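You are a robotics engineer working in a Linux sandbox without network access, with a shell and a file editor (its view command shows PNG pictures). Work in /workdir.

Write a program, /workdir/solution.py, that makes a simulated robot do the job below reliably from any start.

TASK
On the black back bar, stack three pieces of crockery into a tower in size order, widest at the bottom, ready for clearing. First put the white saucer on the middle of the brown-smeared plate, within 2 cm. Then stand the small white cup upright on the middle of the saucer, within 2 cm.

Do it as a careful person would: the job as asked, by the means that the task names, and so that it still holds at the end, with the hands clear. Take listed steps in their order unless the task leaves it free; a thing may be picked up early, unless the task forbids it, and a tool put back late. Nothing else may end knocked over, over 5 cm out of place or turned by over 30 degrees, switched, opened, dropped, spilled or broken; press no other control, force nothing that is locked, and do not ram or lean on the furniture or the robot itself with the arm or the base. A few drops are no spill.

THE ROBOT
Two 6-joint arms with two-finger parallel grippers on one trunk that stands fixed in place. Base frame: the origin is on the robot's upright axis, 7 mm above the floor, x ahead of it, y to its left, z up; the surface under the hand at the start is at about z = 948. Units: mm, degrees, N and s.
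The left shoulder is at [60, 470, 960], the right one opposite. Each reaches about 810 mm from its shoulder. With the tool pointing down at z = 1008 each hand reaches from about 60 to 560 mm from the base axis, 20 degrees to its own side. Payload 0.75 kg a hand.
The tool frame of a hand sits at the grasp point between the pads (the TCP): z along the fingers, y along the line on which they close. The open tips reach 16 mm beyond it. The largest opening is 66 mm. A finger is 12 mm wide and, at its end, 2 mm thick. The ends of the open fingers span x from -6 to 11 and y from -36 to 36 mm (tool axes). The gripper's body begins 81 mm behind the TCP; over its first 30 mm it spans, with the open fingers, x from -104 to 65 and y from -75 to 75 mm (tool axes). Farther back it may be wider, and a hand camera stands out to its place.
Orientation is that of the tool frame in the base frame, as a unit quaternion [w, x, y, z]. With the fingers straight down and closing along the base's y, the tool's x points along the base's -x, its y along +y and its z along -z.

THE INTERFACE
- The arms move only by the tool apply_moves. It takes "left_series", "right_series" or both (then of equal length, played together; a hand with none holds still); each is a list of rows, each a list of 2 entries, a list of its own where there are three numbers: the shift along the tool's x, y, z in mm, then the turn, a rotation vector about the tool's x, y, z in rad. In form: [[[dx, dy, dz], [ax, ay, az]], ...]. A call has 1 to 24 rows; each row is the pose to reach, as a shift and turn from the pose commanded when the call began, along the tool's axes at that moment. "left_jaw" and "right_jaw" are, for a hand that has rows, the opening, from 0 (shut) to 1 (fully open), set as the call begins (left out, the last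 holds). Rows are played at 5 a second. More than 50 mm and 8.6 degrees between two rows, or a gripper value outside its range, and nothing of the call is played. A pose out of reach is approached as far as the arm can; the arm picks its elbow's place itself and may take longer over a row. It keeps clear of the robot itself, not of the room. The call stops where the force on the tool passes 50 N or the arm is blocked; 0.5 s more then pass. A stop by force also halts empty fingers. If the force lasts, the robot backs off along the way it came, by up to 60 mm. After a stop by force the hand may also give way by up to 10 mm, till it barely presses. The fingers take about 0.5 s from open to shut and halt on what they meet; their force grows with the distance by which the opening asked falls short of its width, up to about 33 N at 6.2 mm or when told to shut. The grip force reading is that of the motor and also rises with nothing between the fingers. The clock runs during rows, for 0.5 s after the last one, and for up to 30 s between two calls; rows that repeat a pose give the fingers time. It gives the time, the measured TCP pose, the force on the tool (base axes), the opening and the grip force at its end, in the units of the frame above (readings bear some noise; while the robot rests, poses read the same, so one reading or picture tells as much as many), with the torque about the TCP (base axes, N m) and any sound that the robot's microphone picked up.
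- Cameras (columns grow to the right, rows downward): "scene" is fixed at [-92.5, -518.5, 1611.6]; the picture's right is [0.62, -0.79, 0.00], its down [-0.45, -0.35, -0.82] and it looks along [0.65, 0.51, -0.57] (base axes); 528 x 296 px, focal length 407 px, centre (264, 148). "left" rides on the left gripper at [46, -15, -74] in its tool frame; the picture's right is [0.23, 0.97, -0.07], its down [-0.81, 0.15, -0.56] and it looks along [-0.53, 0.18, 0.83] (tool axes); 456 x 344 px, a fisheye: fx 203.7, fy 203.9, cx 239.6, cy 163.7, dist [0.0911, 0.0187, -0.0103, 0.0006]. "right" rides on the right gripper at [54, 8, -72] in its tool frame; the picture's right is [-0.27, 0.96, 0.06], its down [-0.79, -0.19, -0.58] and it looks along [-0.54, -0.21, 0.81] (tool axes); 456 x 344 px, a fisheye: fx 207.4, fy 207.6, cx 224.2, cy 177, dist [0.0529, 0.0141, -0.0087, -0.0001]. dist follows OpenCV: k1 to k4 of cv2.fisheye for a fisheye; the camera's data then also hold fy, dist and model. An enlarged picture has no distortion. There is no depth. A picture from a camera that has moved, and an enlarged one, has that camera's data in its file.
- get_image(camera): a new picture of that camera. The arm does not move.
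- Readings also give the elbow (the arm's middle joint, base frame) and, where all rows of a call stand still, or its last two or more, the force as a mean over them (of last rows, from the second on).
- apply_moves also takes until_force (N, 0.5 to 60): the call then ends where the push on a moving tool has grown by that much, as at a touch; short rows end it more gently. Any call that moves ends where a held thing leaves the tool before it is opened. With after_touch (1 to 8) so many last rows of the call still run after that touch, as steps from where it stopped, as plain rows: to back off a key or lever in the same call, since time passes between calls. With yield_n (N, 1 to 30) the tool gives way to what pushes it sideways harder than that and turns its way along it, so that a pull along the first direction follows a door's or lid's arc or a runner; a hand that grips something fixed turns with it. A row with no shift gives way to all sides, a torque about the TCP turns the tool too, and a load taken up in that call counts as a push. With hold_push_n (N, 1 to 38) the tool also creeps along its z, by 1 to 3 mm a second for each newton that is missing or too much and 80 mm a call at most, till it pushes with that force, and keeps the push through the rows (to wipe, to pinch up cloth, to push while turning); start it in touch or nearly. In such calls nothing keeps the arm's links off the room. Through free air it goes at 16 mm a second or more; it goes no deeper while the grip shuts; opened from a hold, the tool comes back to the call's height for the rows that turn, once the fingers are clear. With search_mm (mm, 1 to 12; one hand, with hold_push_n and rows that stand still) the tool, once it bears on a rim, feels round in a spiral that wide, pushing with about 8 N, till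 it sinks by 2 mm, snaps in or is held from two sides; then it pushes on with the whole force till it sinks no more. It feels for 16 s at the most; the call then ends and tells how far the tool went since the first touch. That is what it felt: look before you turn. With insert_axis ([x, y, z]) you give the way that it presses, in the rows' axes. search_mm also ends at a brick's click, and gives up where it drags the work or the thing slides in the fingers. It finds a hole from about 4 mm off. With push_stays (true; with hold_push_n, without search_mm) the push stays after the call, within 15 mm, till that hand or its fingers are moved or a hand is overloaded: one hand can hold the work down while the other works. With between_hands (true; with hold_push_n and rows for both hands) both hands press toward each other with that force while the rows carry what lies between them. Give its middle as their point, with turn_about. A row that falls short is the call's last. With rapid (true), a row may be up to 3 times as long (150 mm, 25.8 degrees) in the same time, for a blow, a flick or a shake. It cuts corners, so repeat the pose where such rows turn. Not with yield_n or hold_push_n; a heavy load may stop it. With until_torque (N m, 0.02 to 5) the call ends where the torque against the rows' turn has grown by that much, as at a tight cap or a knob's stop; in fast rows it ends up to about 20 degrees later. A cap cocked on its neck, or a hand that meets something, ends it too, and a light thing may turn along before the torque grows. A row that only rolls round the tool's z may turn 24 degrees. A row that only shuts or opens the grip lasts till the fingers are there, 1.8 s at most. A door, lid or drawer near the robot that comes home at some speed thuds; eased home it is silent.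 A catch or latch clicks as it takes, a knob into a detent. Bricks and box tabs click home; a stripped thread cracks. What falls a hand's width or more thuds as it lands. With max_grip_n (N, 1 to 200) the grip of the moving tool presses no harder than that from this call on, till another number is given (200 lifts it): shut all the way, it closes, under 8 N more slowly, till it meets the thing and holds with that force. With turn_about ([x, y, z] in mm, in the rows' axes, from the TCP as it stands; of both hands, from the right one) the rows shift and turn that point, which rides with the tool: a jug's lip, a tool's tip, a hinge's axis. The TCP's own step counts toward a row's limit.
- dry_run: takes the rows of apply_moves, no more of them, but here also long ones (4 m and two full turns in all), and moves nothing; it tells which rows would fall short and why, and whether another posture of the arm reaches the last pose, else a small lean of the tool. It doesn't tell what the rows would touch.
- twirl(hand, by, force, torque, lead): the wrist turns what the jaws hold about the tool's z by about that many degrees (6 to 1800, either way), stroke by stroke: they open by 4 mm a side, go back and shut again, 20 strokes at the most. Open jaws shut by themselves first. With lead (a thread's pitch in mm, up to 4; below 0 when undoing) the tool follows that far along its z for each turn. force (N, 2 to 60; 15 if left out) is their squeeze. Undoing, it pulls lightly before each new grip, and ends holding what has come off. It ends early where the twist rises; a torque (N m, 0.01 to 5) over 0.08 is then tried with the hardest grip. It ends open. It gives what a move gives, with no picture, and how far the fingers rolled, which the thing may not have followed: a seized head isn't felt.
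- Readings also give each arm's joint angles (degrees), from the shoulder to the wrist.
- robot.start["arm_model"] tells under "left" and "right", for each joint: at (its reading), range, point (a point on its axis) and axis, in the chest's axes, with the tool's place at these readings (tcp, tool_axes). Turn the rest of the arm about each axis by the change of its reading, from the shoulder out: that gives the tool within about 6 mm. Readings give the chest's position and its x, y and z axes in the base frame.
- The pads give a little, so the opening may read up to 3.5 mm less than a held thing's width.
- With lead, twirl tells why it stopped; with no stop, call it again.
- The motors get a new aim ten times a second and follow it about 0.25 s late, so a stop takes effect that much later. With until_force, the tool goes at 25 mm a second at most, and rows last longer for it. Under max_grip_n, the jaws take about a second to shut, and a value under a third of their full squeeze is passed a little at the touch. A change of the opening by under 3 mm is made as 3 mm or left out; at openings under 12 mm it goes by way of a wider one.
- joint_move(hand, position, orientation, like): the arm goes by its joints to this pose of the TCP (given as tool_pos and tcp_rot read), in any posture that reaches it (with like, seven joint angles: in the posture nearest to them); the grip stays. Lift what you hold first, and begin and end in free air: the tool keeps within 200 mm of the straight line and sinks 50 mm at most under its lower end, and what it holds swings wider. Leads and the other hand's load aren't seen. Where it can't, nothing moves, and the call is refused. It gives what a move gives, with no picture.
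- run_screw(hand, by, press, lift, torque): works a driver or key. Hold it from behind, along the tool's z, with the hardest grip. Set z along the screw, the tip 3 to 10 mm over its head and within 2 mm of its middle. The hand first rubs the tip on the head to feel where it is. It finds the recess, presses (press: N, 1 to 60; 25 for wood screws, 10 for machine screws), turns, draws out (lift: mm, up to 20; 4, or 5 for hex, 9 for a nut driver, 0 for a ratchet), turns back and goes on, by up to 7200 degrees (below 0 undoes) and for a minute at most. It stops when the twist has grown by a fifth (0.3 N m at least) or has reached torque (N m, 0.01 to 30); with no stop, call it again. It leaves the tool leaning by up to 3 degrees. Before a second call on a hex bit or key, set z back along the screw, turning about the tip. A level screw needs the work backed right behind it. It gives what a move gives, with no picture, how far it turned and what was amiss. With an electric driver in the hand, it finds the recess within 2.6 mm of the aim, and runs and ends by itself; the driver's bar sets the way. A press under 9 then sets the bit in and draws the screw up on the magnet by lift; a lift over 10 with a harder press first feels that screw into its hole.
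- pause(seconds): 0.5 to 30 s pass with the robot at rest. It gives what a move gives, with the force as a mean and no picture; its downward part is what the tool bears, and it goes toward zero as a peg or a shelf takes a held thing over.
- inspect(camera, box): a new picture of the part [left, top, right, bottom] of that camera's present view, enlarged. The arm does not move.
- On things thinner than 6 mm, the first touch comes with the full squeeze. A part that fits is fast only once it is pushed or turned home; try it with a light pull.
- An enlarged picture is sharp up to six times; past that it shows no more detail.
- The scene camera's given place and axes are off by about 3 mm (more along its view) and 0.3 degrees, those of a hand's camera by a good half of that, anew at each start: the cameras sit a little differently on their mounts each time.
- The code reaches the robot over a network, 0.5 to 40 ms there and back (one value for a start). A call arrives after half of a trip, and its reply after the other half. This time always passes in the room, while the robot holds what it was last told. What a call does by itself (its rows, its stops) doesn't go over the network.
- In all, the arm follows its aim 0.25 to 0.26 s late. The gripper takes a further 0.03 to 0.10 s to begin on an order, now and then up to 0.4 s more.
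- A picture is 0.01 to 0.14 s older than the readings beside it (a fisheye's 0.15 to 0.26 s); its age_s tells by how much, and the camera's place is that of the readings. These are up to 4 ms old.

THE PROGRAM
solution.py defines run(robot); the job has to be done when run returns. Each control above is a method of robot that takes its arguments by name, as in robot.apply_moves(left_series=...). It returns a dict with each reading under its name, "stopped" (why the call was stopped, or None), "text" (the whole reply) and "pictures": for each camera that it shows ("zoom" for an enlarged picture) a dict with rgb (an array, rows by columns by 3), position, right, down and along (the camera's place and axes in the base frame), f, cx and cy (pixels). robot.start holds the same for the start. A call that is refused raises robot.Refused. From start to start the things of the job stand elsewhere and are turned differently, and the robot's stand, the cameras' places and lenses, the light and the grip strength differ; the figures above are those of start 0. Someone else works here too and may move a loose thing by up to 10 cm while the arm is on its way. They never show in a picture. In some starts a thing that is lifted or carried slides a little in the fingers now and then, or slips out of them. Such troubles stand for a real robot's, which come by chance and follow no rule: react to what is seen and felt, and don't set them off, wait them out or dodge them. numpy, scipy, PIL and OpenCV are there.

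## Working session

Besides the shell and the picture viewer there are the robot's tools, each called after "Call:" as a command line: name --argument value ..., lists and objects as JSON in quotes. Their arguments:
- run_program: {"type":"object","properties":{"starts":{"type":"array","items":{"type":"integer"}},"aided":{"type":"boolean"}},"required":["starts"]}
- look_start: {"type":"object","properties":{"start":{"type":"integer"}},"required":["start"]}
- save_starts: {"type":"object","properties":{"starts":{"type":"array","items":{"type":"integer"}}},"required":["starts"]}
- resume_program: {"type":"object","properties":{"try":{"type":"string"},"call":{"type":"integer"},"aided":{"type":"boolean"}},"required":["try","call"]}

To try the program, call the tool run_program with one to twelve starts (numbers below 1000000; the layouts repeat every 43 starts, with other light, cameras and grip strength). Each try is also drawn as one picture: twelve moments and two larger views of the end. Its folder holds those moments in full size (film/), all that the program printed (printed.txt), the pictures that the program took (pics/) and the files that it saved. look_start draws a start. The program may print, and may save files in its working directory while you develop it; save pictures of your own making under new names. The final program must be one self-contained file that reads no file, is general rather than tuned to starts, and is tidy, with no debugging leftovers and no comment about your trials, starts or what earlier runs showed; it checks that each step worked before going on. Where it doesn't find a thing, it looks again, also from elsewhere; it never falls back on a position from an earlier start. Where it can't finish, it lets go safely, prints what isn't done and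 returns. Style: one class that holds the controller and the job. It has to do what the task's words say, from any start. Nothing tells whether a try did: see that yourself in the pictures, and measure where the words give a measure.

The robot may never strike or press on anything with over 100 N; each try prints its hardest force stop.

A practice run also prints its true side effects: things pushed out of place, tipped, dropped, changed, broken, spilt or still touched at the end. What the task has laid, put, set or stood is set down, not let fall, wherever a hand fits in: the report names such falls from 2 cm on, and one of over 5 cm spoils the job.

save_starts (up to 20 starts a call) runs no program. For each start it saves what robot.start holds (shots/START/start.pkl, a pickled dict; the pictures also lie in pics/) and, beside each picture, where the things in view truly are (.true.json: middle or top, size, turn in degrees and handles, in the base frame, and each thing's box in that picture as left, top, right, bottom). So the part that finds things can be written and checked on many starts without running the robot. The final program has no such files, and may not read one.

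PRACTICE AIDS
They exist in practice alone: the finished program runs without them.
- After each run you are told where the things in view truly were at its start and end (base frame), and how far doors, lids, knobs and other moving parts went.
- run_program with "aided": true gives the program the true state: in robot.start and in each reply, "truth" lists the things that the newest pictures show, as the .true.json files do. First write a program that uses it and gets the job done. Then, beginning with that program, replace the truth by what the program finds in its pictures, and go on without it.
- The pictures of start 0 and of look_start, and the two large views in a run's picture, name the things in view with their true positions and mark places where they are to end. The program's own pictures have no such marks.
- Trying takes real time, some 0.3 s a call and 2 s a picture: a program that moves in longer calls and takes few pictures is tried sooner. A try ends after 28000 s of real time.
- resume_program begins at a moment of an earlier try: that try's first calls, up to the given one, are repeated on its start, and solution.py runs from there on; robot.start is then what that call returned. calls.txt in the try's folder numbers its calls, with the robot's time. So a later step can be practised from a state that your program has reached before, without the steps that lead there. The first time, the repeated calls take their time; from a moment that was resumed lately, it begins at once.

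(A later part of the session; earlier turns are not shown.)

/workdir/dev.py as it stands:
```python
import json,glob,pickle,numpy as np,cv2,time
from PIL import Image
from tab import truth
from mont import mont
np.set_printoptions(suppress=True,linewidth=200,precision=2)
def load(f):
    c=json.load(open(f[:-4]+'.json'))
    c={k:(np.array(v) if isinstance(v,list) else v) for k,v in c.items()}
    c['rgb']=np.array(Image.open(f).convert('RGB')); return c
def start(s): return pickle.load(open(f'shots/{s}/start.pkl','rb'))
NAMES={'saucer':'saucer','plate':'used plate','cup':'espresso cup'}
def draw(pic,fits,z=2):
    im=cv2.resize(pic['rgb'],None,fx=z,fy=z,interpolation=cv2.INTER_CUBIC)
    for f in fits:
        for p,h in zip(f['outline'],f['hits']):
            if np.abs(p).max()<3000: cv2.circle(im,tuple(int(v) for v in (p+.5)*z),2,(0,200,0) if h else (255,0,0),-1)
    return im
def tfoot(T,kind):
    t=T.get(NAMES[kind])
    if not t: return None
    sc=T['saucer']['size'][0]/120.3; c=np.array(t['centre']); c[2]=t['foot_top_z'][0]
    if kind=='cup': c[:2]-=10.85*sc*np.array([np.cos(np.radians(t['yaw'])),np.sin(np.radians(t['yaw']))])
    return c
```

```bash
cd /workdir && sed -n 1,420p job.py
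```

```text
    def go(self, hand, pose, step, free=True, **options):
        """Move to a pose, and again if the hand falls short or, in free air, misses it; a stop is a setback."""
        for attempt in range(3):
            done = self.move(hand, pose, step / (1 + attempt), free=free, **options)
            if self.now["stopped"]:
                raise Setback(f"the {hand} hand was stopped")
            if done and (not free or np.linalg.norm(self.tool(hand)[0] - self.target[hand][:3]) < 4.5):
                return
        if not done:
            raise Setback(f"the {hand} hand cannot reach its pose")

    def touch_down(self, hand, pose_for, highest, lowest):
        """Lower the hand in small steps till it is held up; gives the height of the touch."""
        lags = []
        for height in np.arange(highest, lowest - 0.1, -2.0):
            self.go(hand, pose_for(height), 4, free=False)
            lags.append(self.tool(hand)[0][2] - self.target[hand][2])
            if len(lags) > 2 and lags[-1] > max(min(lags) + 2.4, 1.8) and all(np.diff(lags[-3:]) > [0.4, 1.2]):
                break
        return height + lags[-1]

    def parking(self, hand, choice):
        """A pose over the robot's own stand; choice 0 hides the least of the bar from the scene camera."""
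        level = self.level or BAR_HEIGHT
        spots = [piece["foot"] for piece in self.where.values()]
        if len(spots) < 3:
            spots = [[x, y, level] for x in range(350, 751, 100) for y in range(-400, 501, 100)]
        sight = unit(np.array(spots, float) - self.eye)
        options = []
        for bearing in (0, 30, 60, 90):
            pose = self.pose_round(hand, bearing, 210, max(level + 190, 1130), 0)
            chain = self.posture(hand, pose[:3], self.axes(hand, pose))[1][1:] + [pose[:3]]
            arm = np.vstack([np.linspace(a, b, 8) for a, b in zip(chain, chain[1:])]
                            + [pose[:3] + HAND_OUTLINE @ self.axes(hand, pose).T]) - self.eye
            gap = np.linalg.norm(np.cross(sight[:, None], arm), axis=2).min(1)
            options.append((np.clip(130 - gap, 0, 80).mean() + 0.002 * bearing, pose))
        return sorted(options, key=lambda option: option[0])[choice][1]

    def pose_round(self, hand, bearing, radius, height, tilt):
        """A pose so many degrees round the shoulder, from straight ahead toward the robot's middle."""
        angle = np.radians(-bearing if hand == "left" else bearing)
        return np.r_[self.shoulder[hand][:2] + radius * np.array([np.cos(angle), np.sin(angle)]), height, tilt, 0, 0]

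    def park(self, hand, choice=0):
        """Draw a hand back along its fingers, lift it and swing it over the stand."""
        pose, here = self.parking(hand, choice), self.target[hand].copy()
        if self.level is not None and here[2] < self.level + 90:
            here[:3] -= 25 * self.axes(hand, here)[:, 2]
            self.move(hand, here, 6)
            self.move(hand, np.r_[here[:2], self.level + 130, min(here[3], 45), here[4:]], 12)
        if np.abs(pose - here).max() > 30:
            self.skew[hand] = np.eye(3)
            if not self.move(hand, pose, 35, opening=FULL_OPENING, arc=True):
                self.move(hand, pose, 15, arc=True)
        if hand in self.adrift:
            self.take_command(hand, pose)

    # ---- seeing

    def picture(self, camera, box=None):
        """A new picture or an enlarged part of one; a hand's is set right like its reading, its fingers marked."""
        if box is None:
            pic = dict(self.robot.get_image(camera=camera)["pictures"][camera], camera=camera)
        else:
            pic = dict(self.robot.inspect(camera=camera, box=box)["pictures"]["zoom"], camera=camera)
        if camera == "scene":
            return pic
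        position, axes = self.tool(camera)
        error = axes @ self.reading(camera)[1].T
        pic.update({name: error @ pic[name] for name in ("right", "down", "along")},
                   position=position + error @ (pic["position"] - position))
        finger = FINGER + [0, self.now[camera + "_grip_width"] / 2, 0]
        return hide(pic, [position + finger * [1, side, 1] @ axes.T for side in (1, -1)])

    def enlarged(self, pic, piece):
        """A close picture of a piece, with room for a cup's handle or for the tower on a plate."""
        radius, height = {"cup": (54, 35), "saucer": (64, 12), "plate": (50, 70)}[piece["kind"]]
        at = project(pic, np.vstack([surface(piece), circle(piece, radius, height)]))
        margin, size = 0.06 * np.ptp(at, axis=0).max() + 4, np.array(np.shape(pic["rgb"])[1::-1])
        corner = np.clip(at.min(0) - margin, 0, size - 24)
        return self.picture(pic["camera"], [int(v) for v in (*corner, *np.clip(at.max(0) + margin, corner + 24, size))])

    def guess_level(self, pic):
        """First estimate of the bar's height and the crockery's scale, from how large a dish looks."""
        eye, slack = pic["position"][2], (12, 0.1, 0.1 if pic["camera"] == "scene" else 4, 0.05)

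        def implied_scale(dish):
            ratio = dish["scale"] / (eye - dish["foot"][2])
            return ratio * (eye - FLOOR) / (1 + ratio * BAR_HEIGHT)

        def merit(dish):
            partners = [other["support"] for other in dishes
                        if other["kind"] != dish["kind"] and abs(implied_scale(other) - implied_scale(dish)) < 0.02]
            return 2 * dish["support"] + max(partners, default=0) + 0.1 * (dish["kind"] == "plate")

        dishes = [piece for scale in (0.88, 0.94, 1.0, 1.06) for kind in ("plate", "saucer")
                  for piece in search(pic, kind, BAR_HEIGHT * scale + FLOOR, scale, [550, 0], 750, slack, 3)
                  if abs(piece["scale"] - scale) < 0.09 and looks_right(pic, piece)]
        for dish in sorted(dishes, key=merit, reverse=True)[:5]:
            zoom = self.enlarged(pic, dish)
            dish = fit_outline(zoom, dish, slack, 10)
            if dish["support"] > 0.65 and looks_right(zoom, dish) and (smear(zoom, dish) > 0.05) == (dish["kind"] == "plate"):
                self.scale = implied_scale(dish)
                self.level = BAR_HEIGHT * self.scale + FLOOR
                self.gauged = pic["camera"] != "scene"
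                return

    def gauge_level(self, hand, pic, dish):
        """Measure height and scale: the scene camera and a hand's camera see one dish from two heights."""
        position = self.tool(hand)[0]
        height = position[2] + (pic["position"] - position) @ dish["axis"]
        drop = (pic["position"] - dish["foot"]) @ dish["axis"] / dish["scale"]
        ratio = self.scale / (self.eye[2] - self.level)
        scale = ratio * (self.eye[2] - height) / (1 - ratio * drop)
        self.scale = scale + np.clip(0.5 * (self.scale - scale), -0.015, 0.015)
        level = self.eye[2] - self.scale / ratio
        for piece in self.where.values():
            piece["foot"] = self.eye + (piece["foot"] - self.eye) * (self.eye[2] - level) / (self.eye[2] - self.level)
            piece["scale"] = self.scale
        self.level, self.gauged = level, True

    def spot(self, pic, kind):
        """Find a piece that stands on the bar and confirm it enlarged; None if it does not show."""
        near, within, slack = ([550, 0], 750, SCENE_SLACK) if pic["camera"] == "scene" else (pic["position"], 400, HAND_SLACK)
        for piece in search(pic, kind, self.level, self.scale, near, within, slack, 12)[:4]:
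            if 150 < piece["foot"][0] < 950:
                zoom = self.enlarged(pic, piece)
                piece = fit_outline(zoom, dict(piece, scale=self.scale), slack, 8)
                if piece["support"] > 0.55 and looks_right(zoom, piece):
                    return dict(piece, picture=zoom)
        return None

    def spot_tower(self, plate):
        """The pieces that stand on the plate."""
        zoom, tower = plate["picture"], {}
        saucer = find_rim(zoom, "saucer", plate, 39)
        cup = find_rim(zoom, "cup", saucer, 55)
        clear = hide(zoom, [surface(cup)]) if cup["support"] > 0.5 else zoom
        saucer = fit_outline(clear, saucer, (4, 1, 1.5, 1e-4), 4)
        if saucer["support"] - 2 * smear(clear, saucer) > 0.55:
            tower["saucer"] = saucer
        cup = find_rim(zoom, "cup", tower.get("saucer", plate), 55)
        if cup["support"] > 0.5:
            tower["cup"] = cup
        return tower

    def spot_leaning(self, pic, plate):
        """A saucer that lies across the plate's rim, if one does."""
        saucer = find_rim(pic, "saucer", plate, 150)
        if saucer["support"] > 0.45:
            zoom = self.enlarged(pic, saucer)
            saucer = fit_outline(zoom, saucer, (8, 1, 5, 1e-4), 10)
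            if saucer["support"] > 0.6 and looks_right(zoom, saucer):
                return {"saucer": saucer}
        return {}

    def viewpoints(self):
        """The cameras to look through, one after the other, with the arms placed for each."""
        for choice in range(4):
            for hand in HANDS:
                self.park(hand, choice)
            yield "scene"
        for hand in HANDS:
            self.park(hand)
        for hand in HANDS:
            for bearing, radius in ((0, 380), (25, 420), (50, 480)):
                self.move(hand, self.pose_round(hand, bearing, radius, (self.level or BAR_HEIGHT) + 210, 20), 35, arc=True)
                yield hand
            self.park(hand)

    def survey(self):
        """Find the three pieces and see how far the tower has got."""
        found, tower = {}, {}
        for camera in self.viewpoints():
            pic = self.picture(camera)
            if not self.gauged and not found:
                self.guess_level(pic)
            if self.level is None:
                continue
            plate = self.spot(pic, "plate")
            stacked = self.spot_tower(plate) if plate else {}
            if plate:
                found.setdefault("plate", plate)
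            for kind in sorted({"saucer", "cup"} - {*found, *stacked}):
                piece = self.spot(pic, kind)
                if piece and (kind == "cup" or not plate or apart(piece, plate) > 140 * self.scale):
                    found[kind] = piece
                elif plate and kind == "saucer":
                    stacked.update(self.spot_leaning(pic, plate))
            for kind, piece in stacked.items():
                tower[kind] = piece["foot"] - plate["foot"]
                found[kind] = dict(piece, foot=found["plate"]["foot"] + tower[kind], axis=piece["axis"] - plate["axis"] + UP)
            if len(found) == 3:
                break
        if "cup" in found and "cup" not in tower:
            self.handle = handle_bearing(found["cup"]["picture"], found["cup"])
        self.stood += [piece["foot"] for piece in found.values()]
        self.tower = tower
        self.where = {kind: make_piece(kind, piece["foot"], self.scale, piece["axis"] if kind in tower else UP)
                      for kind, piece in found.items()}

    def track(self, hand, piece, slack=HAND_SLACK, reach=18.0, least=0.5):
        """Find a piece again with a hand's camera; as it stands level, it also shows how the hand is turned."""
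        kind = piece["kind"]
        if kind in self.tower:
            plate = make_piece("plate", piece["foot"] - self.tower[kind], self.scale)
            return dict(piece, foot=self.track(hand, plate, slack, reach, 0.35)["foot"] + self.tower[kind])
        pic = self.picture(hand)
        if self.load:
            pic = hide(pic, [surface(self.in_room(hand, self.load["hold"]))])
        seen = fit_outline(pic, dict(piece, scale=self.scale), slack, reach)
        if seen["support"] < least + 0.25:
            for rival in search(pic, kind, piece["foot"][2], self.scale, piece["foot"], 140, slack):
                if rival["support"] > seen["support"] + 0.1 and rival["strain"] < 3.5 and looks_right(pic, rival):
                    seen = rival
        if seen["support"] < least:
            raise Setback(f"the {kind} is not where it was")
        if kind == "saucer" and not self.gauged and seen["support"] > 0.7:
            self.gauge_level(hand, pic, seen)
        if kind == "cup" and self.handle is None:
            self.handle = handle_bearing(pic, seen)
        position, axes = self.tool(hand)
        hinges = np.array([axes[:, 2], unit(np.cross(UP, axes[:, 2]))])
        error = np.linalg.solve(np.cross(hinges, seen["axis"]).T[:2], -seen["axis"][:2]) @ hinges
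        self.skew[hand] = self.skew[hand] @ turn(error @ axes)
        return make_piece(kind, moved(seen, 0, error, position)["foot"], self.scale)

    def look_closely(self, hand, piece):
        """Find a piece a last time from just before it, where other things may show behind it."""
        side = unit(np.cross(UP, self.tool(hand)[1][:, 2]))
        seen = best_fit(self.picture(hand), [moved(piece, side * shift) for shift in (0, -4, 4, -8, 8, -12, 12)], CLOSE_SLACK)
        if seen["support"] < 0.42:
            raise Setback(f"the {piece['kind']} is not where it was")
        return seen if piece["kind"] in self.tower else dict(seen, axis=UP)

    # ---- poses of the job

    def pose_at(self, hand, piece, forward, height, tool_point, tool_up, swing):
        """The pose that lays a tool point forward of and above a piece's foot, along the tool's heading."""
        pose = np.r_[piece["foot"], 90.0, 0.0, swing]
        for _ in range(4):
            heading = self.axes(hand, pose)[:, 2] * [1, 1, 0]
            heading = unit(heading - UP * (heading @ piece["axis"]) / piece["axis"][2])
            pose = self.aim(hand, piece["foot"] + forward * heading + height * piece["axis"], piece["axis"],
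                            np.array(tool_point, float), tool_up, swing)
        return pose

    def heading(self, hand, pose):
        x, y, _ = self.axes(hand, pose)[:, 2]
        return np.degrees(np.arctan2(y, x))

    @staticmethod
    def tool_up(hand, kind, tilt):
        """Where 'up' lies in tool axes: a cup is held by its sides, a saucer from above and below."""
        side = [-1, 0] if kind == "cup" else [0, -1 if hand == "left" else 1]
        return np.r_[np.sin(np.radians(tilt)) * np.array(side), -np.cos(np.radians(tilt))]

    def scoop_pose(self, hand, saucer, under, height, swing, tilt=SCOOP_TILT, opening=SCOOP_OPENING):
        """The lower fingertip so far under a saucer's rim, and so high above its foot."""
        tip = [0, 0, TIP] - self.tool_up(hand, "saucer", 90) * (opening / 2 + 2)
        forward = under - PROFILES["saucer"][-1, 0] * self.scale
        return self.pose_at(hand, saucer, forward, height, tip, self.tool_up(hand, "saucer", tilt), swing)

    def level_pose(self, hand, piece, forward, height, tilt, swing, back=1.0):
        """The fingers side by side, pointing at a place forward of and above a piece's foot from so far back."""
        return self.pose_at(hand, piece, forward, height, [0, 0, back], self.tool_up(hand, "cup", tilt), swing)

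    def headroom(self, tilt):
        """How high the TCP has to be, with the fingers side by side, for the camera to clear the bar."""
        return 15 - (HAND_OUTLINE @ self.tool_up(None, "cup", tilt)).min()

    def usual_hold(self, hand, kind, tilt):
        """How a piece comes to lie in the fingers, in tool axes."""
        if kind == "cup":
            up = self.tool_up(hand, kind, tilt)
            return make_piece(kind, [0, 0, 1] - up * CUP_GRIP * self.scale, self.scale, up)
        up, inward = self.tool_up(hand, kind, 76.5), self.tool_up(hand, kind, 166.5)
        return make_piece(kind, [0, 0, 4] + (60 * inward - 11 * up) * self.scale, self.scale, up)

    def carry_pose(self, load, place, gap, swing, forward=0.0, tilt=CARRY_TILT):
        """The pose that holds a load over a place, its lowest point so far above the place's foot."""
        hand, hold = load["hand"], load["hold"]
        up = self.tool_up(hand, "saucer", tilt) if hold["kind"] == "saucer" else hold["axis"]
        sag = -((surface(hold) - hold["foot"]) @ up).min()
        return self.pose_at(hand, place, forward, gap + sag, hold["foot"], up, swing)

    def lookout(self, load, place, swing):
        """The stop near a place from which the hand's camera sees it past the load."""
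        heading = self.heading(load["hand"], self.carry_pose(load, place, 0, swing))
        forward, inward = LOOKOUT[load["hold"]["kind"]]
        return moved(place, turn(UP * np.radians(heading)) @ [forward, -inward if load["hand"] == "left" else inward, 0])

    def in_room(self, hand, hold):
        position, axes = self.tool(hand)
        return make_piece(hold["kind"], position + axes @ hold["foot"], self.scale, axes @ hold["axis"])

    def in_tool(self, hand, piece):
        position, axes = self.tool(hand)
        return make_piece(piece["kind"], (piece["foot"] - position) @ axes, self.scale, piece["axis"] @ axes)

    # ---- planning

    def effort(self, hand, poses, pieces):
        """How awkward a few poses are: infinite where out of reach or in the way of a piece."""
        gap = min(self.clearance(hand, pose, pieces) for pose in poses)
        if gap < 3 or not all(self.feasible(hand, pose) for pose in poses):
            return np.inf
        spans, radii = zip(*[self.stretch(hand, pose) for pose in poses])
        return (0.4 * abs(poses[0][5]) + max(0, max(spans) - 560) + 0.5 * max(0, 200 - min(radii))
                + 2 * max(0, 15 - gap))

    def bystanders(self, kind, place=None):
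        """The other pieces, without those at a place."""
        return [other for name, other in self.where.items() if name != kind and not (place and apart(other, place) < 40)]

    def handle_effort(self, hand, pose):
        """The cup's handle has to point away from the hand, or in between its fingers."""
        off = 0.0 if self.handle is None else abs(wrap(self.handle - self.heading(hand, pose)))
        return np.inf if 54 < off < 155 else 2 * np.clip(off - 38, 0, 16)

    def take_effort(self, load, piece, swing):
        hand, tilt, kind = load["hand"], load["tilt"], piece["kind"]
        if kind == "saucer":
            poses, extra = [self.scoop_pose(hand, piece, *stage, swing) for stage in ((14, 0), (-22, 5))], 0.0
        else:
            poses = [self.level_pose(hand, piece, *stage, tilt, swing) for stage in ((0, max(30, self.headroom(tilt))), (-52, 42))]
            extra = self.handle_effort(hand, poses[0]) + abs(tilt - 52) + 5 * max(0, tilt - 60)
        return self.effort(hand, poses, self.bystanders(kind)) + extra + 12 * self.failures.count((kind, hand, swing))

    def put_effort(self, load, place, swing):
        hand, kind = load["hand"], load["hold"]["kind"]
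        poses = [self.carry_pose(load, place, HIGH_GAP[kind], swing),
                 self.drawn_in(hand, self.carry_pose(load, self.lookout(load, place, swing), HIGH_GAP[kind], swing))]
        if kind == "saucer":
            poses.append(self.scoop_pose(hand, place, 5, 16, swing, 48))
        return self.effort(hand, poses, self.bystanders(kind, place))

    def plan(self, piece, place):
        """The easiest way for one hand to bring a piece to a place, or None."""
        options = []
        for hand in HANDS:
            if max(np.linalg.norm(end["foot"] - self.shoulder[hand]) for end in (piece, place)) > self.links.sum() + 60:
                continue
            for tilt in (50.0, 55.0, 60.0, 66.0, 72.0) if piece["kind"] == "cup" else (CARRY_TILT,):
                load = {"hand": hand, "tilt": tilt, "hold": self.usual_hold(hand, piece["kind"], tilt)}
                takes = {swing: self.take_effort(load, piece, swing) for swing in SWINGS}
                puts = {swing: self.put_effort(load, place, swing) for swing in SWINGS}
                options += [dict(load, swing=first, effort=takes[first] + puts[second])
                            for first in SWINGS for second in SWINGS if np.sign(first) == np.sign(second)]
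        return min([option for option in options if option["effort"] < np.inf],
                   key=lambda option: option["effort"], default=None)

    def free_spot(self, piece):
        """A bare place among those where the crockery stood, from which a piece can go on to the plate."""
        pic, plate, kind = self.picture("scene"), self.where["plate"], piece["kind"]
        radius = PROFILES[kind][-1, 0]
        bright = channel(pic, "bright")
        bare = np.nanmedian(sample(bright, project(pic, circle(plate, 110, 0)))) + 50
        low, high = np.min(self.stood, 0), np.max(self.stood, 0)
        spots = [make_piece(kind, [x, y, self.level], self.scale)
                 for x in np.arange(low[0], high[0] + 1, 35) for y in np.arange(low[1], high[1] + 1, 35)]
        for spot in sorted(spots, key=lambda spot: abs(spot["foot"][1]) + 0.5 * spot["foot"][0]):
            roomy = all(apart(spot, other) > radius + PROFILES[other["kind"]][-1, 0] + 35 for other in self.bystanders(kind))
            shade = sample(bright, project(pic, [circle(spot, part * radius, 0) for part in (0.3, 0.7, 1.2)]))
            if roomy and (shade < bare).mean() > 0.9 and self.plan(piece, spot) and self.plan(spot, plate):
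                return spot
        raise Setback(f"no hand can bring the {kind} to the plate")

    def easiest_swing(self, place):
        """The swing with which the load is best set down at a place, without the wrist having to turn over."""
        load = self.load
        effort, swing = min((self.put_effort(load, place, swing) + 0.1 * abs(swing - load["swing"]), swing)
                            for swing in SWINGS if np.sign(swing) == np.sign(load["swing"]))
        return swing if effort < np.inf else load["swing"]

    def route(self, place, swing):
        """The stops (place, swing) on the load's way to a place, clear of the cup."""
        load = self.load
        hand, kind = load["hand"], load["hold"]["kind"]
        first, last = (complex(*(end["foot"] - self.shoulder[hand])[:2]) for end in (load["over"], place))
        parts = np.linspace(0, 1, int(abs(last - first) / 38) + 2)[1:]
        tall = [other for other in self.bystanders(kind) if other["kind"] == "cup"]
        options = []
        for bulge in (0, -50, 50, -100, 100, -150):
            points = first * (last / first) ** parts
            points *= 1 + bulge * np.sin(np.pi * parts) / abs(points)
            stops = [(dict(place, foot=np.r_[self.shoulder[hand][:2] + [point.real, point.imag], place["foot"][2]]),
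                      load["swing"] + (swing - load["swing"]) * part) for point, part in zip(points, parts)]
            poses = [self.carry_pose(load, stop, LOW_GAP[kind], between) for stop, between in stops[:-1]]
            gaps = [self.clearance(hand, pose, tall) if self.feasible(hand, pose) else 0.0 for pose in poses]
            gaps += [apart(stop, cup) - 110 * self.scale for stop, _ in stops[:-1] for cup in tall]
            options.append((min(gaps + [20.0]), stops))
        return max(options, key=lambda option: option[0])[1]

    # ---- steps of the job

    def close_in(self, hand, piece, viewpoints, opening):
        """Come down to a piece through viewpoints, finding it again at each."""
        for number, pose_for in enumerate(viewpoints):
            self.go(hand, pose_for(piece), 12 if number else 30, opening=opening, arc=number == 0)
            if pose_for is viewpoints[-1]:
                return self.look_closely(hand, piece)
            expected, piece = piece, self.track(hand, piece, HAND_SLACK, 14 if number else 22)
            if apart(piece, expected) > (20 if number else 45):
                raise Setback(f"the {piece['kind']} has been moved")

    def holds(self):
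        hand, kind = self.load["hand"], self.load["hold"]["kind"]
        return self.now[hand + "_grip_width"] > (35 * self.scale if kind == "cup" else 1.2)

    def slides(self, hand, hold):
        """The ways in which a piece may have slid in the fingers."""
        pads = np.array([0, 0, TIP / 2])
        if hold["kind"] == "cup":
            return [moved(hold, [0, 0, out] - hold["axis"] * down, np.radians([0, pivot, 0]), pads)
                    for out in (0, 8) for pivot in (0, 16, -16) for down in (0, 8, 16, 24)]
        hold = self.usual_hold(hand, "saucer", CARRY_TILT)
        return [moved(hold, [0, 0, out], np.radians([sag * np.sign(hold["axis"][1]), swing, 0]), pads)
                for swing in (0, 14, -14) for out in (0, 7) for sag in (0, 5, 10, 15, 20)]
```

```bash
cd /workdir && sed -n 420,660p job.py; cat dbg.py; cat hook.py mkhook.py
```

```text
                for swing in (0, 14, -14) for out in (0, 7) for sag in (0, 5, 10, 15, 20)]

    def check_hold(self):
        """Make sure that the load is still in the fingers and see how it lies there."""
        hand, hold = self.load["hand"], self.load["hold"]
        kind = hold["kind"]
        if not self.holds():
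            raise Setback(f"the {kind} is not in the fingers")

        def in_fingers(piece):
            piece = self.in_tool(hand, piece)
            return np.linalg.norm(np.cross(piece["foot"] - [0, 0, TIP], piece["axis"])) < PROFILES[kind][-1, 0] * self.scale

        pic = self.picture(hand)
        seen = fit_outline(pic, self.in_room(hand, hold), STILL_SLACK, 1, True)
        if seen["support"] < 0.75:
            slid = best_fit(pic, [self.in_room(hand, guess) for guess in self.slides(hand, hold)], HELD_SLACK[kind], in_fingers)
            seen = slid if slid["support"] > seen["support"] + 0.25 else seen
        if seen["support"] > 0.6:
            self.load["hold"] = self.in_tool(hand, seen)

    def take_saucer(self, plan):
        """Slide the lower finger under the saucer's rim, pinch the rim and lift."""
        hand, swing = plan["hand"], plan["swing"]
        saucer = self.close_in(hand, self.where["saucer"], [
            lambda piece: self.scoop_pose(hand, piece, -22, 105, swing),
            lambda piece: self.scoop_pose(hand, piece, -20, 55, swing),
            lambda piece: self.scoop_pose(hand, piece, -16, 16, swing)], SCOOP_OPENING)
        lowest = -10.0
        if "saucer" in self.tower:
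            rim = circle(saucer, PROFILES["saucer"][-1, 0], 0)
            rim = rim[np.argmin(np.linalg.norm(rim - self.tool(hand)[0], axis=1))] - saucer["foot"] + self.tower["saucer"]
            lowest = max(0.0, ground("plate", rim, self.scale) - rim[2]) + self.tip_error
        touch = self.touch_down(hand, lambda height: self.scoop_pose(hand, saucer, -9 - height / 2, height, swing), max(10, lowest + 8), lowest)
        if "saucer" not in self.tower:
            self.tip_error = touch
        # The pad would catch on the bar, so the tip skims just above it.
        height = touch + 2.5
        for under in (-7, 0, 6, 12):
            self.go(hand, self.scoop_pose(hand, saucer, under, height, swing), 3, free=False)
            wanted = self.scoop_pose(hand, saucer, under, touch + 1.5, swing)
            height += 0.7 * np.clip(wanted[2] - self.tool(hand)[0][2], -2, 2)
        self.jaws(hand, 0, 5, max_grip_n=200)
        self.load = dict(plan)
        self.go(hand, self.carry_pose(self.load, saucer, 2, swing, 6, 58), 4, free=False)
        return saucer

    def take_cup(self, plan):
        """Pass the open fingers round the cup's narrower lower half, then grip its straight upper half."""
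        hand, swing, tilt = plan["hand"], plan["swing"], plan["tilt"]
        cup = self.close_in(hand, self.where["cup"], [
            lambda piece: self.level_pose(hand, piece, 0, 30, tilt - 14, swing, 150),
            lambda piece: self.level_pose(hand, piece, 0, 30, tilt - 7, swing, 92),
            lambda piece: self.level_pose(hand, piece, -54, 50, tilt - 3, swing)], FULL_OPENING)
        for forward, height in ((-38, 35), (-10, 31), (0, CUP_GRIP)):
            pose = self.level_pose(hand, cup, forward, max(height * self.scale, self.headroom(tilt)), tilt, swing)
            self.go(hand, pose, 4, free=forward < -30)
        self.jaws(hand, 0, 6, max_grip_n=25)
        hold = self.in_tool(hand, cup)
        hold["foot"][1] = 0.0
        handle = 0.0 if self.handle is None else self.handle - self.heading(hand, self.target[hand])
        self.load = dict(plan, hold=hold, handle=handle)
        return cup

    def room_to_plate(self, piece):
        """How far a piece is from touching the plate, seen from above."""
        return apart(piece, self.where["plate"]) - (PROFILES["plate"][-1, 0] + PROFILES[piece["kind"]][-1, 0]) * self.scale

    def hover(self, place, gap=None, forward=0.0, tilt=CARRY_TILT, step=16.0):
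        """Bring the load over a place, by default no higher than it needs to be, and answer a slide in the fingers."""
        load = self.load
        hand, kind = load["hand"], load["hold"]["kind"]
        if gap is None:
            gap = (LOW_GAP if self.room_to_plate(dict(place, kind=kind)) > 55 else HIGH_GAP)[kind]
        for _ in range(3):
            hold = load["hold"]
            self.go(hand, self.carry_pose(load, place, gap, load["swing"], forward, tilt), step)
            load["over"] = place
            self.check_hold()
            sagging = kind == "saucer" and load["hold"]["axis"][2] > -0.11
            if sagging and self.room_to_plate(self.in_room(hand, load["hold"])) > 8:
                load["hold"] = hold
                self.release_saucer(place, 0.0)
                raise Setback("the saucer sagged in the fingers and was put down for a new grip")
            if np.linalg.norm(load["hold"]["foot"] - hold["foot"]) < 5:
                return

    def carry(self, place, swing=None):
        for stop, between in self.route(place, self.easiest_swing(place) if swing is None else swing):
            self.load["swing"] = between
            self.hover(stop)

    def carry_to_plate(self, plate):
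        """Carry the load to the plate, following it if it has been moved; gives the plate as last seen."""
        load = self.load
        for _ in range(3):
            swing = self.easiest_swing(plate)
            self.carry(self.lookout(load, plate, swing), swing)
            expected, plate = plate, self.track(load["hand"], plate, CARRY_SLACK, 20, 0.4)
            self.where["plate"] = plate
            pose = self.carry_pose(load, plate, 20, load["swing"])
            if np.linalg.norm(self.drawn_in(load["hand"], pose) - pose) > 10:
                raise Setback("the plate is out of this hand's reach")
            if apart(plate, expected) < 15:
                break
        return plate

    def release_saucer(self, place, seat):
        """Lower the saucer till its far side rests, then stand the lower finger up so that the rim slides off it."""
        load = self.load
        hand, swing = load["hand"], load["swing"]
        self.touch_down(hand, lambda gap: self.carry_pose(load, place, gap, swing, -2, 62), seat + 7, seat - 1)
        place = dict(place, foot=place["foot"] - self.tool(hand)[1][:, 0] * load["hold"]["foot"][0])
        self.jaws(hand, SCOOP_OPENING, 4)
        self.load = None
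        rest = seat + np.clip(self.tip_error, -2, 4)

        def tip_at(under, height, tilt):
            return self.scoop_pose(hand, place, under, height, swing, tilt, RELEASE_OPENING)

        tilt = next((tilt for tilt in range(28, 52, 4) if self.feasible(hand, tip_at(1, rest, tilt))), 52)
        self.go(hand, self.scoop_pose(hand, place, 2, rest + 15, swing, max(tilt, 36)), 12, free=False)
        self.go(hand, tip_at(1, rest + 11, tilt), 12, free=False, opening=RELEASE_OPENING)
        rest = self.touch_down(hand, lambda height: tip_at(1, height, tilt), rest + 7, rest - 3)
        self.go(hand, tip_at(0, rest + 3, tilt), 3, free=False)
        self.go(hand, tip_at(-18, rest + 11, tilt), 4, free=False)

    def release_cup(self, place, seat):
        """Lower the cup till it stands, open the fingers and draw them back."""
        load = self.load
        hand, swing = load["hand"], load["swing"]
        self.touch_down(hand, lambda gap: self.carry_pose(load, place, gap, swing), seat + 12, seat - 12)
        self.jaws(hand, FULL_OPENING)
        self.load = None
        position, axes = self.tool(hand)
        self.go(hand, np.r_[position + 8 * UP - 48 * unit(axes[:, 2] * [1, 1, 0]), self.target[hand][3:]], 4, free=False)

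    def set_down(self, place, seat):
        if self.load["hold"]["kind"] == "saucer":
            self.hover(place, seat + 14, -2, 62, 6)
            self.release_saucer(place, seat)
        else:
            self.hover(place, seat + 18, step=8)
            self.release_cup(place, seat)

    def bring(self, kind, aside=False):
        """Put a piece on the tower, or on a free spot if it is in the way or has to change hands."""
        piece, place = self.where[kind], self.where["plate"]
        plan = None if aside else self.plan(piece, place)
        if plan is None:
            aside, place = True, self.free_spot(piece)
            plan = self.plan(piece, place)
        hand = plan["hand"]
        self.attempt = (kind, hand, plan["swing"])
        piece = self.take_saucer(plan) if kind == "saucer" else self.take_cup(plan)
        seat = self.tower.pop(kind, np.zeros(3))[2]
        origin = make_piece(kind, piece["foot"] - seat * UP, self.scale)
        self.load.update(origin=origin, over=origin, seat=seat)
        self.hover(origin, forward=6 * (kind == "saucer"), step=6)
        place = make_piece(place["kind"], [*place["foot"][:2], origin["foot"][2]], self.scale)
        if aside:
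            self.carry(place)
            self.set_down(place, 0.0)
            return
        place = self.carry_to_plate(place)
        if kind == "cup":
            self.handle = self.load["handle"] + self.heading(hand, self.target[hand])
            place = moved(place, (self.tower["saucer"] + self.cup_balance()) * [1, 1, 0])
        self.carry(place, self.load["swing"])
        self.set_down(place, SEAT[kind] * self.scale)

    def cup_balance(self):
        """Where the cup's body stands on the saucer, so that with its handle it is about in the middle."""
        return np.zeros(3) if self.handle is None else turn(UP * np.radians(self.handle)) @ [-4.0, 0, 0]

    def let_go(self):
        """After a setback, put a piece that is still held back where it stood, or else down where it is."""
        try:
            if self.load and self.holds():
                self.carry(self.load["origin"])
                self.set_down(self.load["origin"], self.load["seat"])
        except (Setback, self.robot.Refused):
            if self.load and self.holds():
                hand = self.load["hand"]
                drop = surface(self.in_room(hand, self.load["hold"]))[:, 2].min() - self.load["origin"]["foot"][2]
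                self.move(hand, self.target[hand] - np.r_[UP * max(drop, 0), 0, 0, 0], 3, free=False, until_force=15)
                self.jaws(hand, FULL_OPENING if self.load["hold"]["kind"] == "cup" else SCOOP_OPENING)
        self.load = None

    def undone(self):
        """What the last survey leaves to do, in order."""
        saucer, cup = self.tower.get("saucer"), self.tower.get("cup")
        steps = []
        if saucer is None or np.linalg.norm(saucer[:2]) > (16 if cup is None else 18.5):
            steps.append("saucer")
        if saucer is None or cup is None or np.linalg.norm((cup - saucer - self.cup_balance())[:2]) > 11:
            steps.append("cup")
        return steps

    def advance(self, kind):
        """Do the next thing that is needed to get a piece into its place."""
        unseen = [name for name in ("plate", kind) if name not in self.where]
        if unseen:
            raise Setback("cannot see the " + " and the ".join(unseen))
        if kind == "saucer" and "cup" in self.tower:
            self.bring("cup", aside=True)
        else:
            self.bring(kind)

    def run(self):
        for hand in HANDS:
            self.take_command(hand, self.upright_pose(hand))
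        idle_rounds = 0
        for rounds_left in range(ROUNDS, -1, -1):
            self.attempt = None
            try:
                self.survey()
                if not self.undone() or not rounds_left or idle_rounds == 2:
                    break
                self.advance(self.undone()[0])
            except (Setback, self.robot.Refused) as setback:
                print(f"Looking again: {setback}.")
                self.failures.append(self.attempt)
                self.let_go()
            idle_rounds = 0 if self.attempt else idle_rounds + 1
        for kind in self.undone():
            print(f"Not done: the {kind} is not seen on the middle of the {'plate' if kind == 'saucer' else 'saucer'}.")


def run(robot):
    CrockeryStacker(robot).run()


import json as _json
class _Spy:
    def __init__(s,r):
        s.r=r; s.start=r.start; s.Refused=r.Refused; s.T={}; s.log=open('log.txt','w'); s.n=0; s.pics=[]; s.note(r.start)
    def w(s,*a): print(s.n,*a,file=s.log,flush=True)
    def note(s,o):
        for t in o.get('truth') or []:
            if 'centre' in t and t['name'] in ('saucer','used plate','espresso cup'):
                v=(t['centre'],t['tilt'],t['yaw'])
                if s.T.get(t['name'],{}).get('v')!=v: s.w('   TRUE',t['name'],*v)
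                s.T[t['name']]=dict(t,v=v)
    def __getattr__(s,name):
        def f(**k):
            o=getattr(s.r,name)(**k); s.n+=1; s.note(o)
            if name=='apply_moves' and (o['stopped'] or not o['text'].startswith('time')): s.w('TEXT',o['text'].split('time:')[0][:400],o['stopped'])
            for c,p in o.get('pictures',{}).items():
                s.pics.append(dict(n=s.n,cam=k.get('camera'),zoom=c=='zoom',pic=dict(p),T=dict(s.T),stack=[x.name for x in __import__('traceback').extract_stack()[4:-1]]))
            return o
        return f
_LAST={}
def _wrap(f,key):
    def g(*a,**k):
        r=f(*a,**k); _LAST[key]=round(float(r['support']),2); return r
    return g
fit_outline=_wrap(fit_outline,'sup'); best_fit=_wrap(best_fit,'best')
class _D(CrockeryStacker):
    def move(s,h,pose,*a,**k):
        d=super().move(h,pose,*a,**k); p,R=s.tool(h); o=s.now
        s.robot.w(' mv',h[0],pose.round(0),'e',(p-pose[:3]).round(1),'q',np.round(o[h+'_joint angles'][4:]),'F',np.round(o[h+'_wrist_force']),'w',o[h+'_grip_width']); return d
    def jaws(s,h,*a,**k):
        d=super().jaws(h,*a,**k); s.robot.w(' jaws',a[0],s.now[h+'_grip_width']); return d
    def plan(s,*a,**k):
        r=super().plan(*a,**k); s.robot.w('PLAN',a[0]['kind'],r and {k:v for k,v in r.items() if k!='hold'}); return r
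    def survey(s):
        super().survey(); s.robot.w('SURVEY level',round(s.level or 0,1),'scale',round(s.scale or 0,3),'handle',s.handle and round(s.handle),{k:v['foot'].round().tolist() for k,v in s.where.items()},{k:v.round().tolist() for k,v in s.tower.items()})
    def track(s,h,piece,*a,**k):
        try: r=super().track(h,piece,*a,**k)
        finally: s.robot.pics[-1].update(guess={x:piece[x] for x in ('kind','foot','axis','scale')},args=a)
        s.robot.w('track',r['kind'],r['foot'].round(1),'skew',np.degrees(Rotation.from_matrix(s.skew[h]).as_rotvec()).round(1),'sup',_LAST.get('sup')); return r
    def picture(s,c,*a,**k):
        r=super().picture(c,*a,**k); s.robot.pics[-1].update(scale=s.scale,level=s.level,hold=s.load and s.load['hold'])
        if c!='scene': s.robot.pics[-1].update(tool=s.tool(c),width=s.now[c+'_grip_width'])
        return r
    def check_hold(s):
        h=s.load['hold']; super().check_hold(); r=s.load['hold']; d=np.linalg.norm(r['foot']-h['foot'])>5
        s.robot.w('hold',r['foot'].round(1),r['axis'].round(2),_LAST.get('best'),'SLID' if d else ''); return d
    def look_closely(s,h,piece):
        try: r=super().look_closely(h,piece)
        finally: s.robot.pics[-1].update(guess={x:piece[x] for x in ('kind','foot','axis','scale')}); s.robot.w('closely sup',_LAST.get('best'))
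        s.robot.w('track close',r['kind'],r['foot'].round(1),np.degrees(r['axis'][:2]).round(1)); return r
    def touch_down(s,*a,**k):
        r=super().touch_down(*a,**k); s.robot.w('touch',round(r,1)); return r
def run(robot):
    np.set_printoptions(suppress=True,linewidth=200,legacy='1.25')
    spy=_Spy(robot)
    import builtins,pickle
    def pr(*a,**k):
        builtins.print(*a,**k)
        if 'file' not in k: spy.w('PRINT',*a)
    _D.run.__globals__['print']=pr
    try: _HOOK(spy).run()
    finally: pickle.dump(spy.pics,open('pics.pkl','wb'))
_HOOK=_D
class _H(_D):
    done=False
    def hover(s,place,*a,**k):
        super().hover(place,*a,**k)
        key=tuple(int(v) for v in next(t for t in s.robot.start['truth'] if t['name']=='saucer')['centre'][:2])
        kind,d=_PLAN[key]; L=s.load; h=L['hand']; pl=s.where['plate']
        if s.done or L['hold']['kind']!=kind or apart(place,pl)>d+40: return
        s.done=True
        tgt=moved(place,unit((pl['foot']-place['foot'])*[1,1,0])*(apart(place,pl)-d))
        super().hover(tgt); s.robot.w('PRINT DROP',kind,d)
        p=s.target[h].copy()
        if kind=='saucer':
            p[:3]-=25*s.axes(h,p)[:,2]; s.move(h,p,25,opening=40)
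        else:
            s.jaws(h,66,1); p[2]+=30; s.move(h,p,25)
        s.jaws(h,0,6); s.check_hold()
_HOOK=_H
from dev import *
import sys
P={}
for a in sys.argv[1:]:
    s,k,d=a.split(':'); P[tuple(int(v) for v in truth(int(s)%43)['saucer']['centre'][:2])]=({'s':'saucer','c':'cup'}[k],float(d))
open('solution.py','w').write(''.join(open(f).read() for f in ('vis.py','arm.py','job.py','dbg.py','hook.py'))+f'_PLAN={P}\n')
```

```bash
cd /workdir && cat ed.py dev.py rep.py lg.sh t8.py; ls; ls tries 2>/dev/null | tail -20
```

```text
import re
def sub(s,a,b):
    assert s.count(a)>=1,a
    return s.replace(a,b)
def method(s,name,new):
    m=re.search(r'    def '+name+r'\(.*?(?=\n    (def |@|# ----)|\n\ndef run)',s,re.S); assert m,name
    return s[:m.start()]+new.strip('\n')+('\n' if new.strip() else '')+s[m.end()+(0 if new.strip() else 1):]
import json,glob,pickle,numpy as np,cv2,time
from PIL import Image
from tab import truth
from mont import mont
np.set_printoptions(suppress=True,linewidth=200,precision=2)
def load(f):
    c=json.load(open(f[:-4]+'.json'))
    c={k:(np.array(v) if isinstance(v,list) else v) for k,v in c.items()}
    c['rgb']=np.array(Image.open(f).convert('RGB')); return c
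def start(s): return pickle.load(open(f'shots/{s}/start.pkl','rb'))
NAMES={'saucer':'saucer','plate':'used plate','cup':'espresso cup'}
def draw(pic,fits,z=2):
    im=cv2.resize(pic['rgb'],None,fx=z,fy=z,interpolation=cv2.INTER_CUBIC)
    for f in fits:
        for p,h in zip(f['outline'],f['hits']):
            if np.abs(p).max()<3000: cv2.circle(im,tuple(int(v) for v in (p+.5)*z),2,(0,200,0) if h else (255,0,0),-1)
    return im
def tfoot(T,kind):
    t=T.get(NAMES[kind])
    if not t: return None
    sc=T['saucer']['size'][0]/120.3; c=np.array(t['centre']); c[2]=t['foot_top_z'][0]
    if kind=='cup': c[:2]-=10.85*sc*np.array([np.cos(np.radians(t['yaw'])),np.sin(np.radians(t['yaw']))])
    return c
import sys,glob,re,numpy as np
for f in sorted(glob.glob(f'runs/{sys.argv[1]}_start*/log.txt'),key=lambda f:int(re.findall(r'start(\d+)',f)[0])):
    L=open(f).read().split('\n'); T={}; T0={}; mt={}
    for l in L:
        m=re.match(r'\d+ +TRUE (.*?) \[(.*)\] (\S+) (\S+)',l)
        if m:
            T[m[1]]=(np.array(eval(m[2])),float(m[3]),float(m[4])); T0.setdefault(m[1],T[m[1]]); mt[m[1]]=max(mt.get(m[1],0),float(m[3]))
    if len(T)<3: print(f,'?'); continue
    s,p,c=T['saucer'],T['used plate'],T['espresso cup']; y=np.radians(c[2]); b=c[0][:2]-10.5*np.array([np.cos(y),np.sin(y)]); n=np.linalg.norm
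    print(f.split('/')[1],'saucer %4.1f cup body %4.1f mid %4.1f dz %d tilt %d | plate moved %d | max tilt s %d c %d'%(n((s[0]-p[0])[:2]),n(b-s[0][:2]),n((c[0]-s[0])[:2]),c[0][2]-s[0][2],c[1],n(p[0]-T0['used plate'][0]),mt['saucer'],mt['espresso cup']),(s[0]-p[0])[:2],(b-s[0][:2]).round(),[l.split(' ')[0]+l.split('again:')[-1][:45] for l in L if 'PRINT' in l])
#!/bin/bash
# lg.sh run from to [grep]
awk -v a=$2 -v b=$3 '$1>=a && $1<=b' runs/$1/log.txt | grep -E "${4:-.}" | sed -E 's/ q \[[^]]*\]//; s/\.0([],} ])/\1/g; s/\. / /g; s/\.\]/]/g; s/  +/ /g; s/\[ /[/g; s/espresso //; s/used //; s/\.0$//' | cut -c1-230
from dev import *
exec(open('vis.py').read()+open('arm.py').read()+open('job.py').read())
import pk,sys,os
R=[]
for run in sorted(sum([glob.glob('runs/'+a+'*') for a in sys.argv[1:]],[])):
    run=os.path.basename(run); last=None
    for p in pk.load(run):
        if p['cam']!='scene' or not p['zoom'] or len(p['T'])<3: continue
        T=p['T']; pic=p['pic']; k=T['used plate']['size'][0]/170
        pl=fit_outline(pic,make_piece('plate',tfoot(T,'plate'),k),(12,1,.5,.015),15)
        if pl['support']<0.55: continue
        key=[T[n]['centre'] for n in T]
        if key==last: continue
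        last=key
        s=find_rim(pic,'saucer',pl,39); c=find_rim(pic,'cup',s,55); clear=hide(pic,[surface(c)]) if c['support']>.5 else pic
        s=fit_outline(clear,s,(4,1,1.5,1e-4),4)
        on=[np.linalg.norm((tfoot(T,x)-tfoot(T,'plate'))[:2])<40 for x in ('saucer','cup')]
        R.append((*on,s['support']-2*smear(clear,s),c['support'],run,p['n']))
for a,b in ((0,0),(1,0),(1,1)):
    x=np.sort([r[2] for r in R if r[:2]==(a,b)]); y=np.sort([r[3] for r in R if r[:2]==(a,b)])
    print(a,b,len(x),'saucer',x[[0,1,2,-3,-2,-1]],'cup',y[[0,1,2,-3,-2,-1]])
arm.py
arm_v2.py
arm_v3.py
base.py
dbg.py
dev.py
e1.py
e2.py
e3.py
e4.py
e5.py
ed.py
hook.py
job.py
job_old.py
job_v2.py
job_v3.py
lg.sh
mkhook.py
mont.py
mot.py
pics
pk.py
rep.py
runs
sh.py
shots
solution.py
start0
t1.py
t10.py
t11.py
t12.py
t13.py
t14.py
t15.py
t16.py
t17.py
t18.py
t19.py
t2.py
t20.py
t21.py
t22.py
t23.py
t24.py
t25.py
t26.py
t3.py
t4.py
t5.py
t6.py
t7.py
t8.py
t9.py
tab.py
vis.py
zooms.pkl
```

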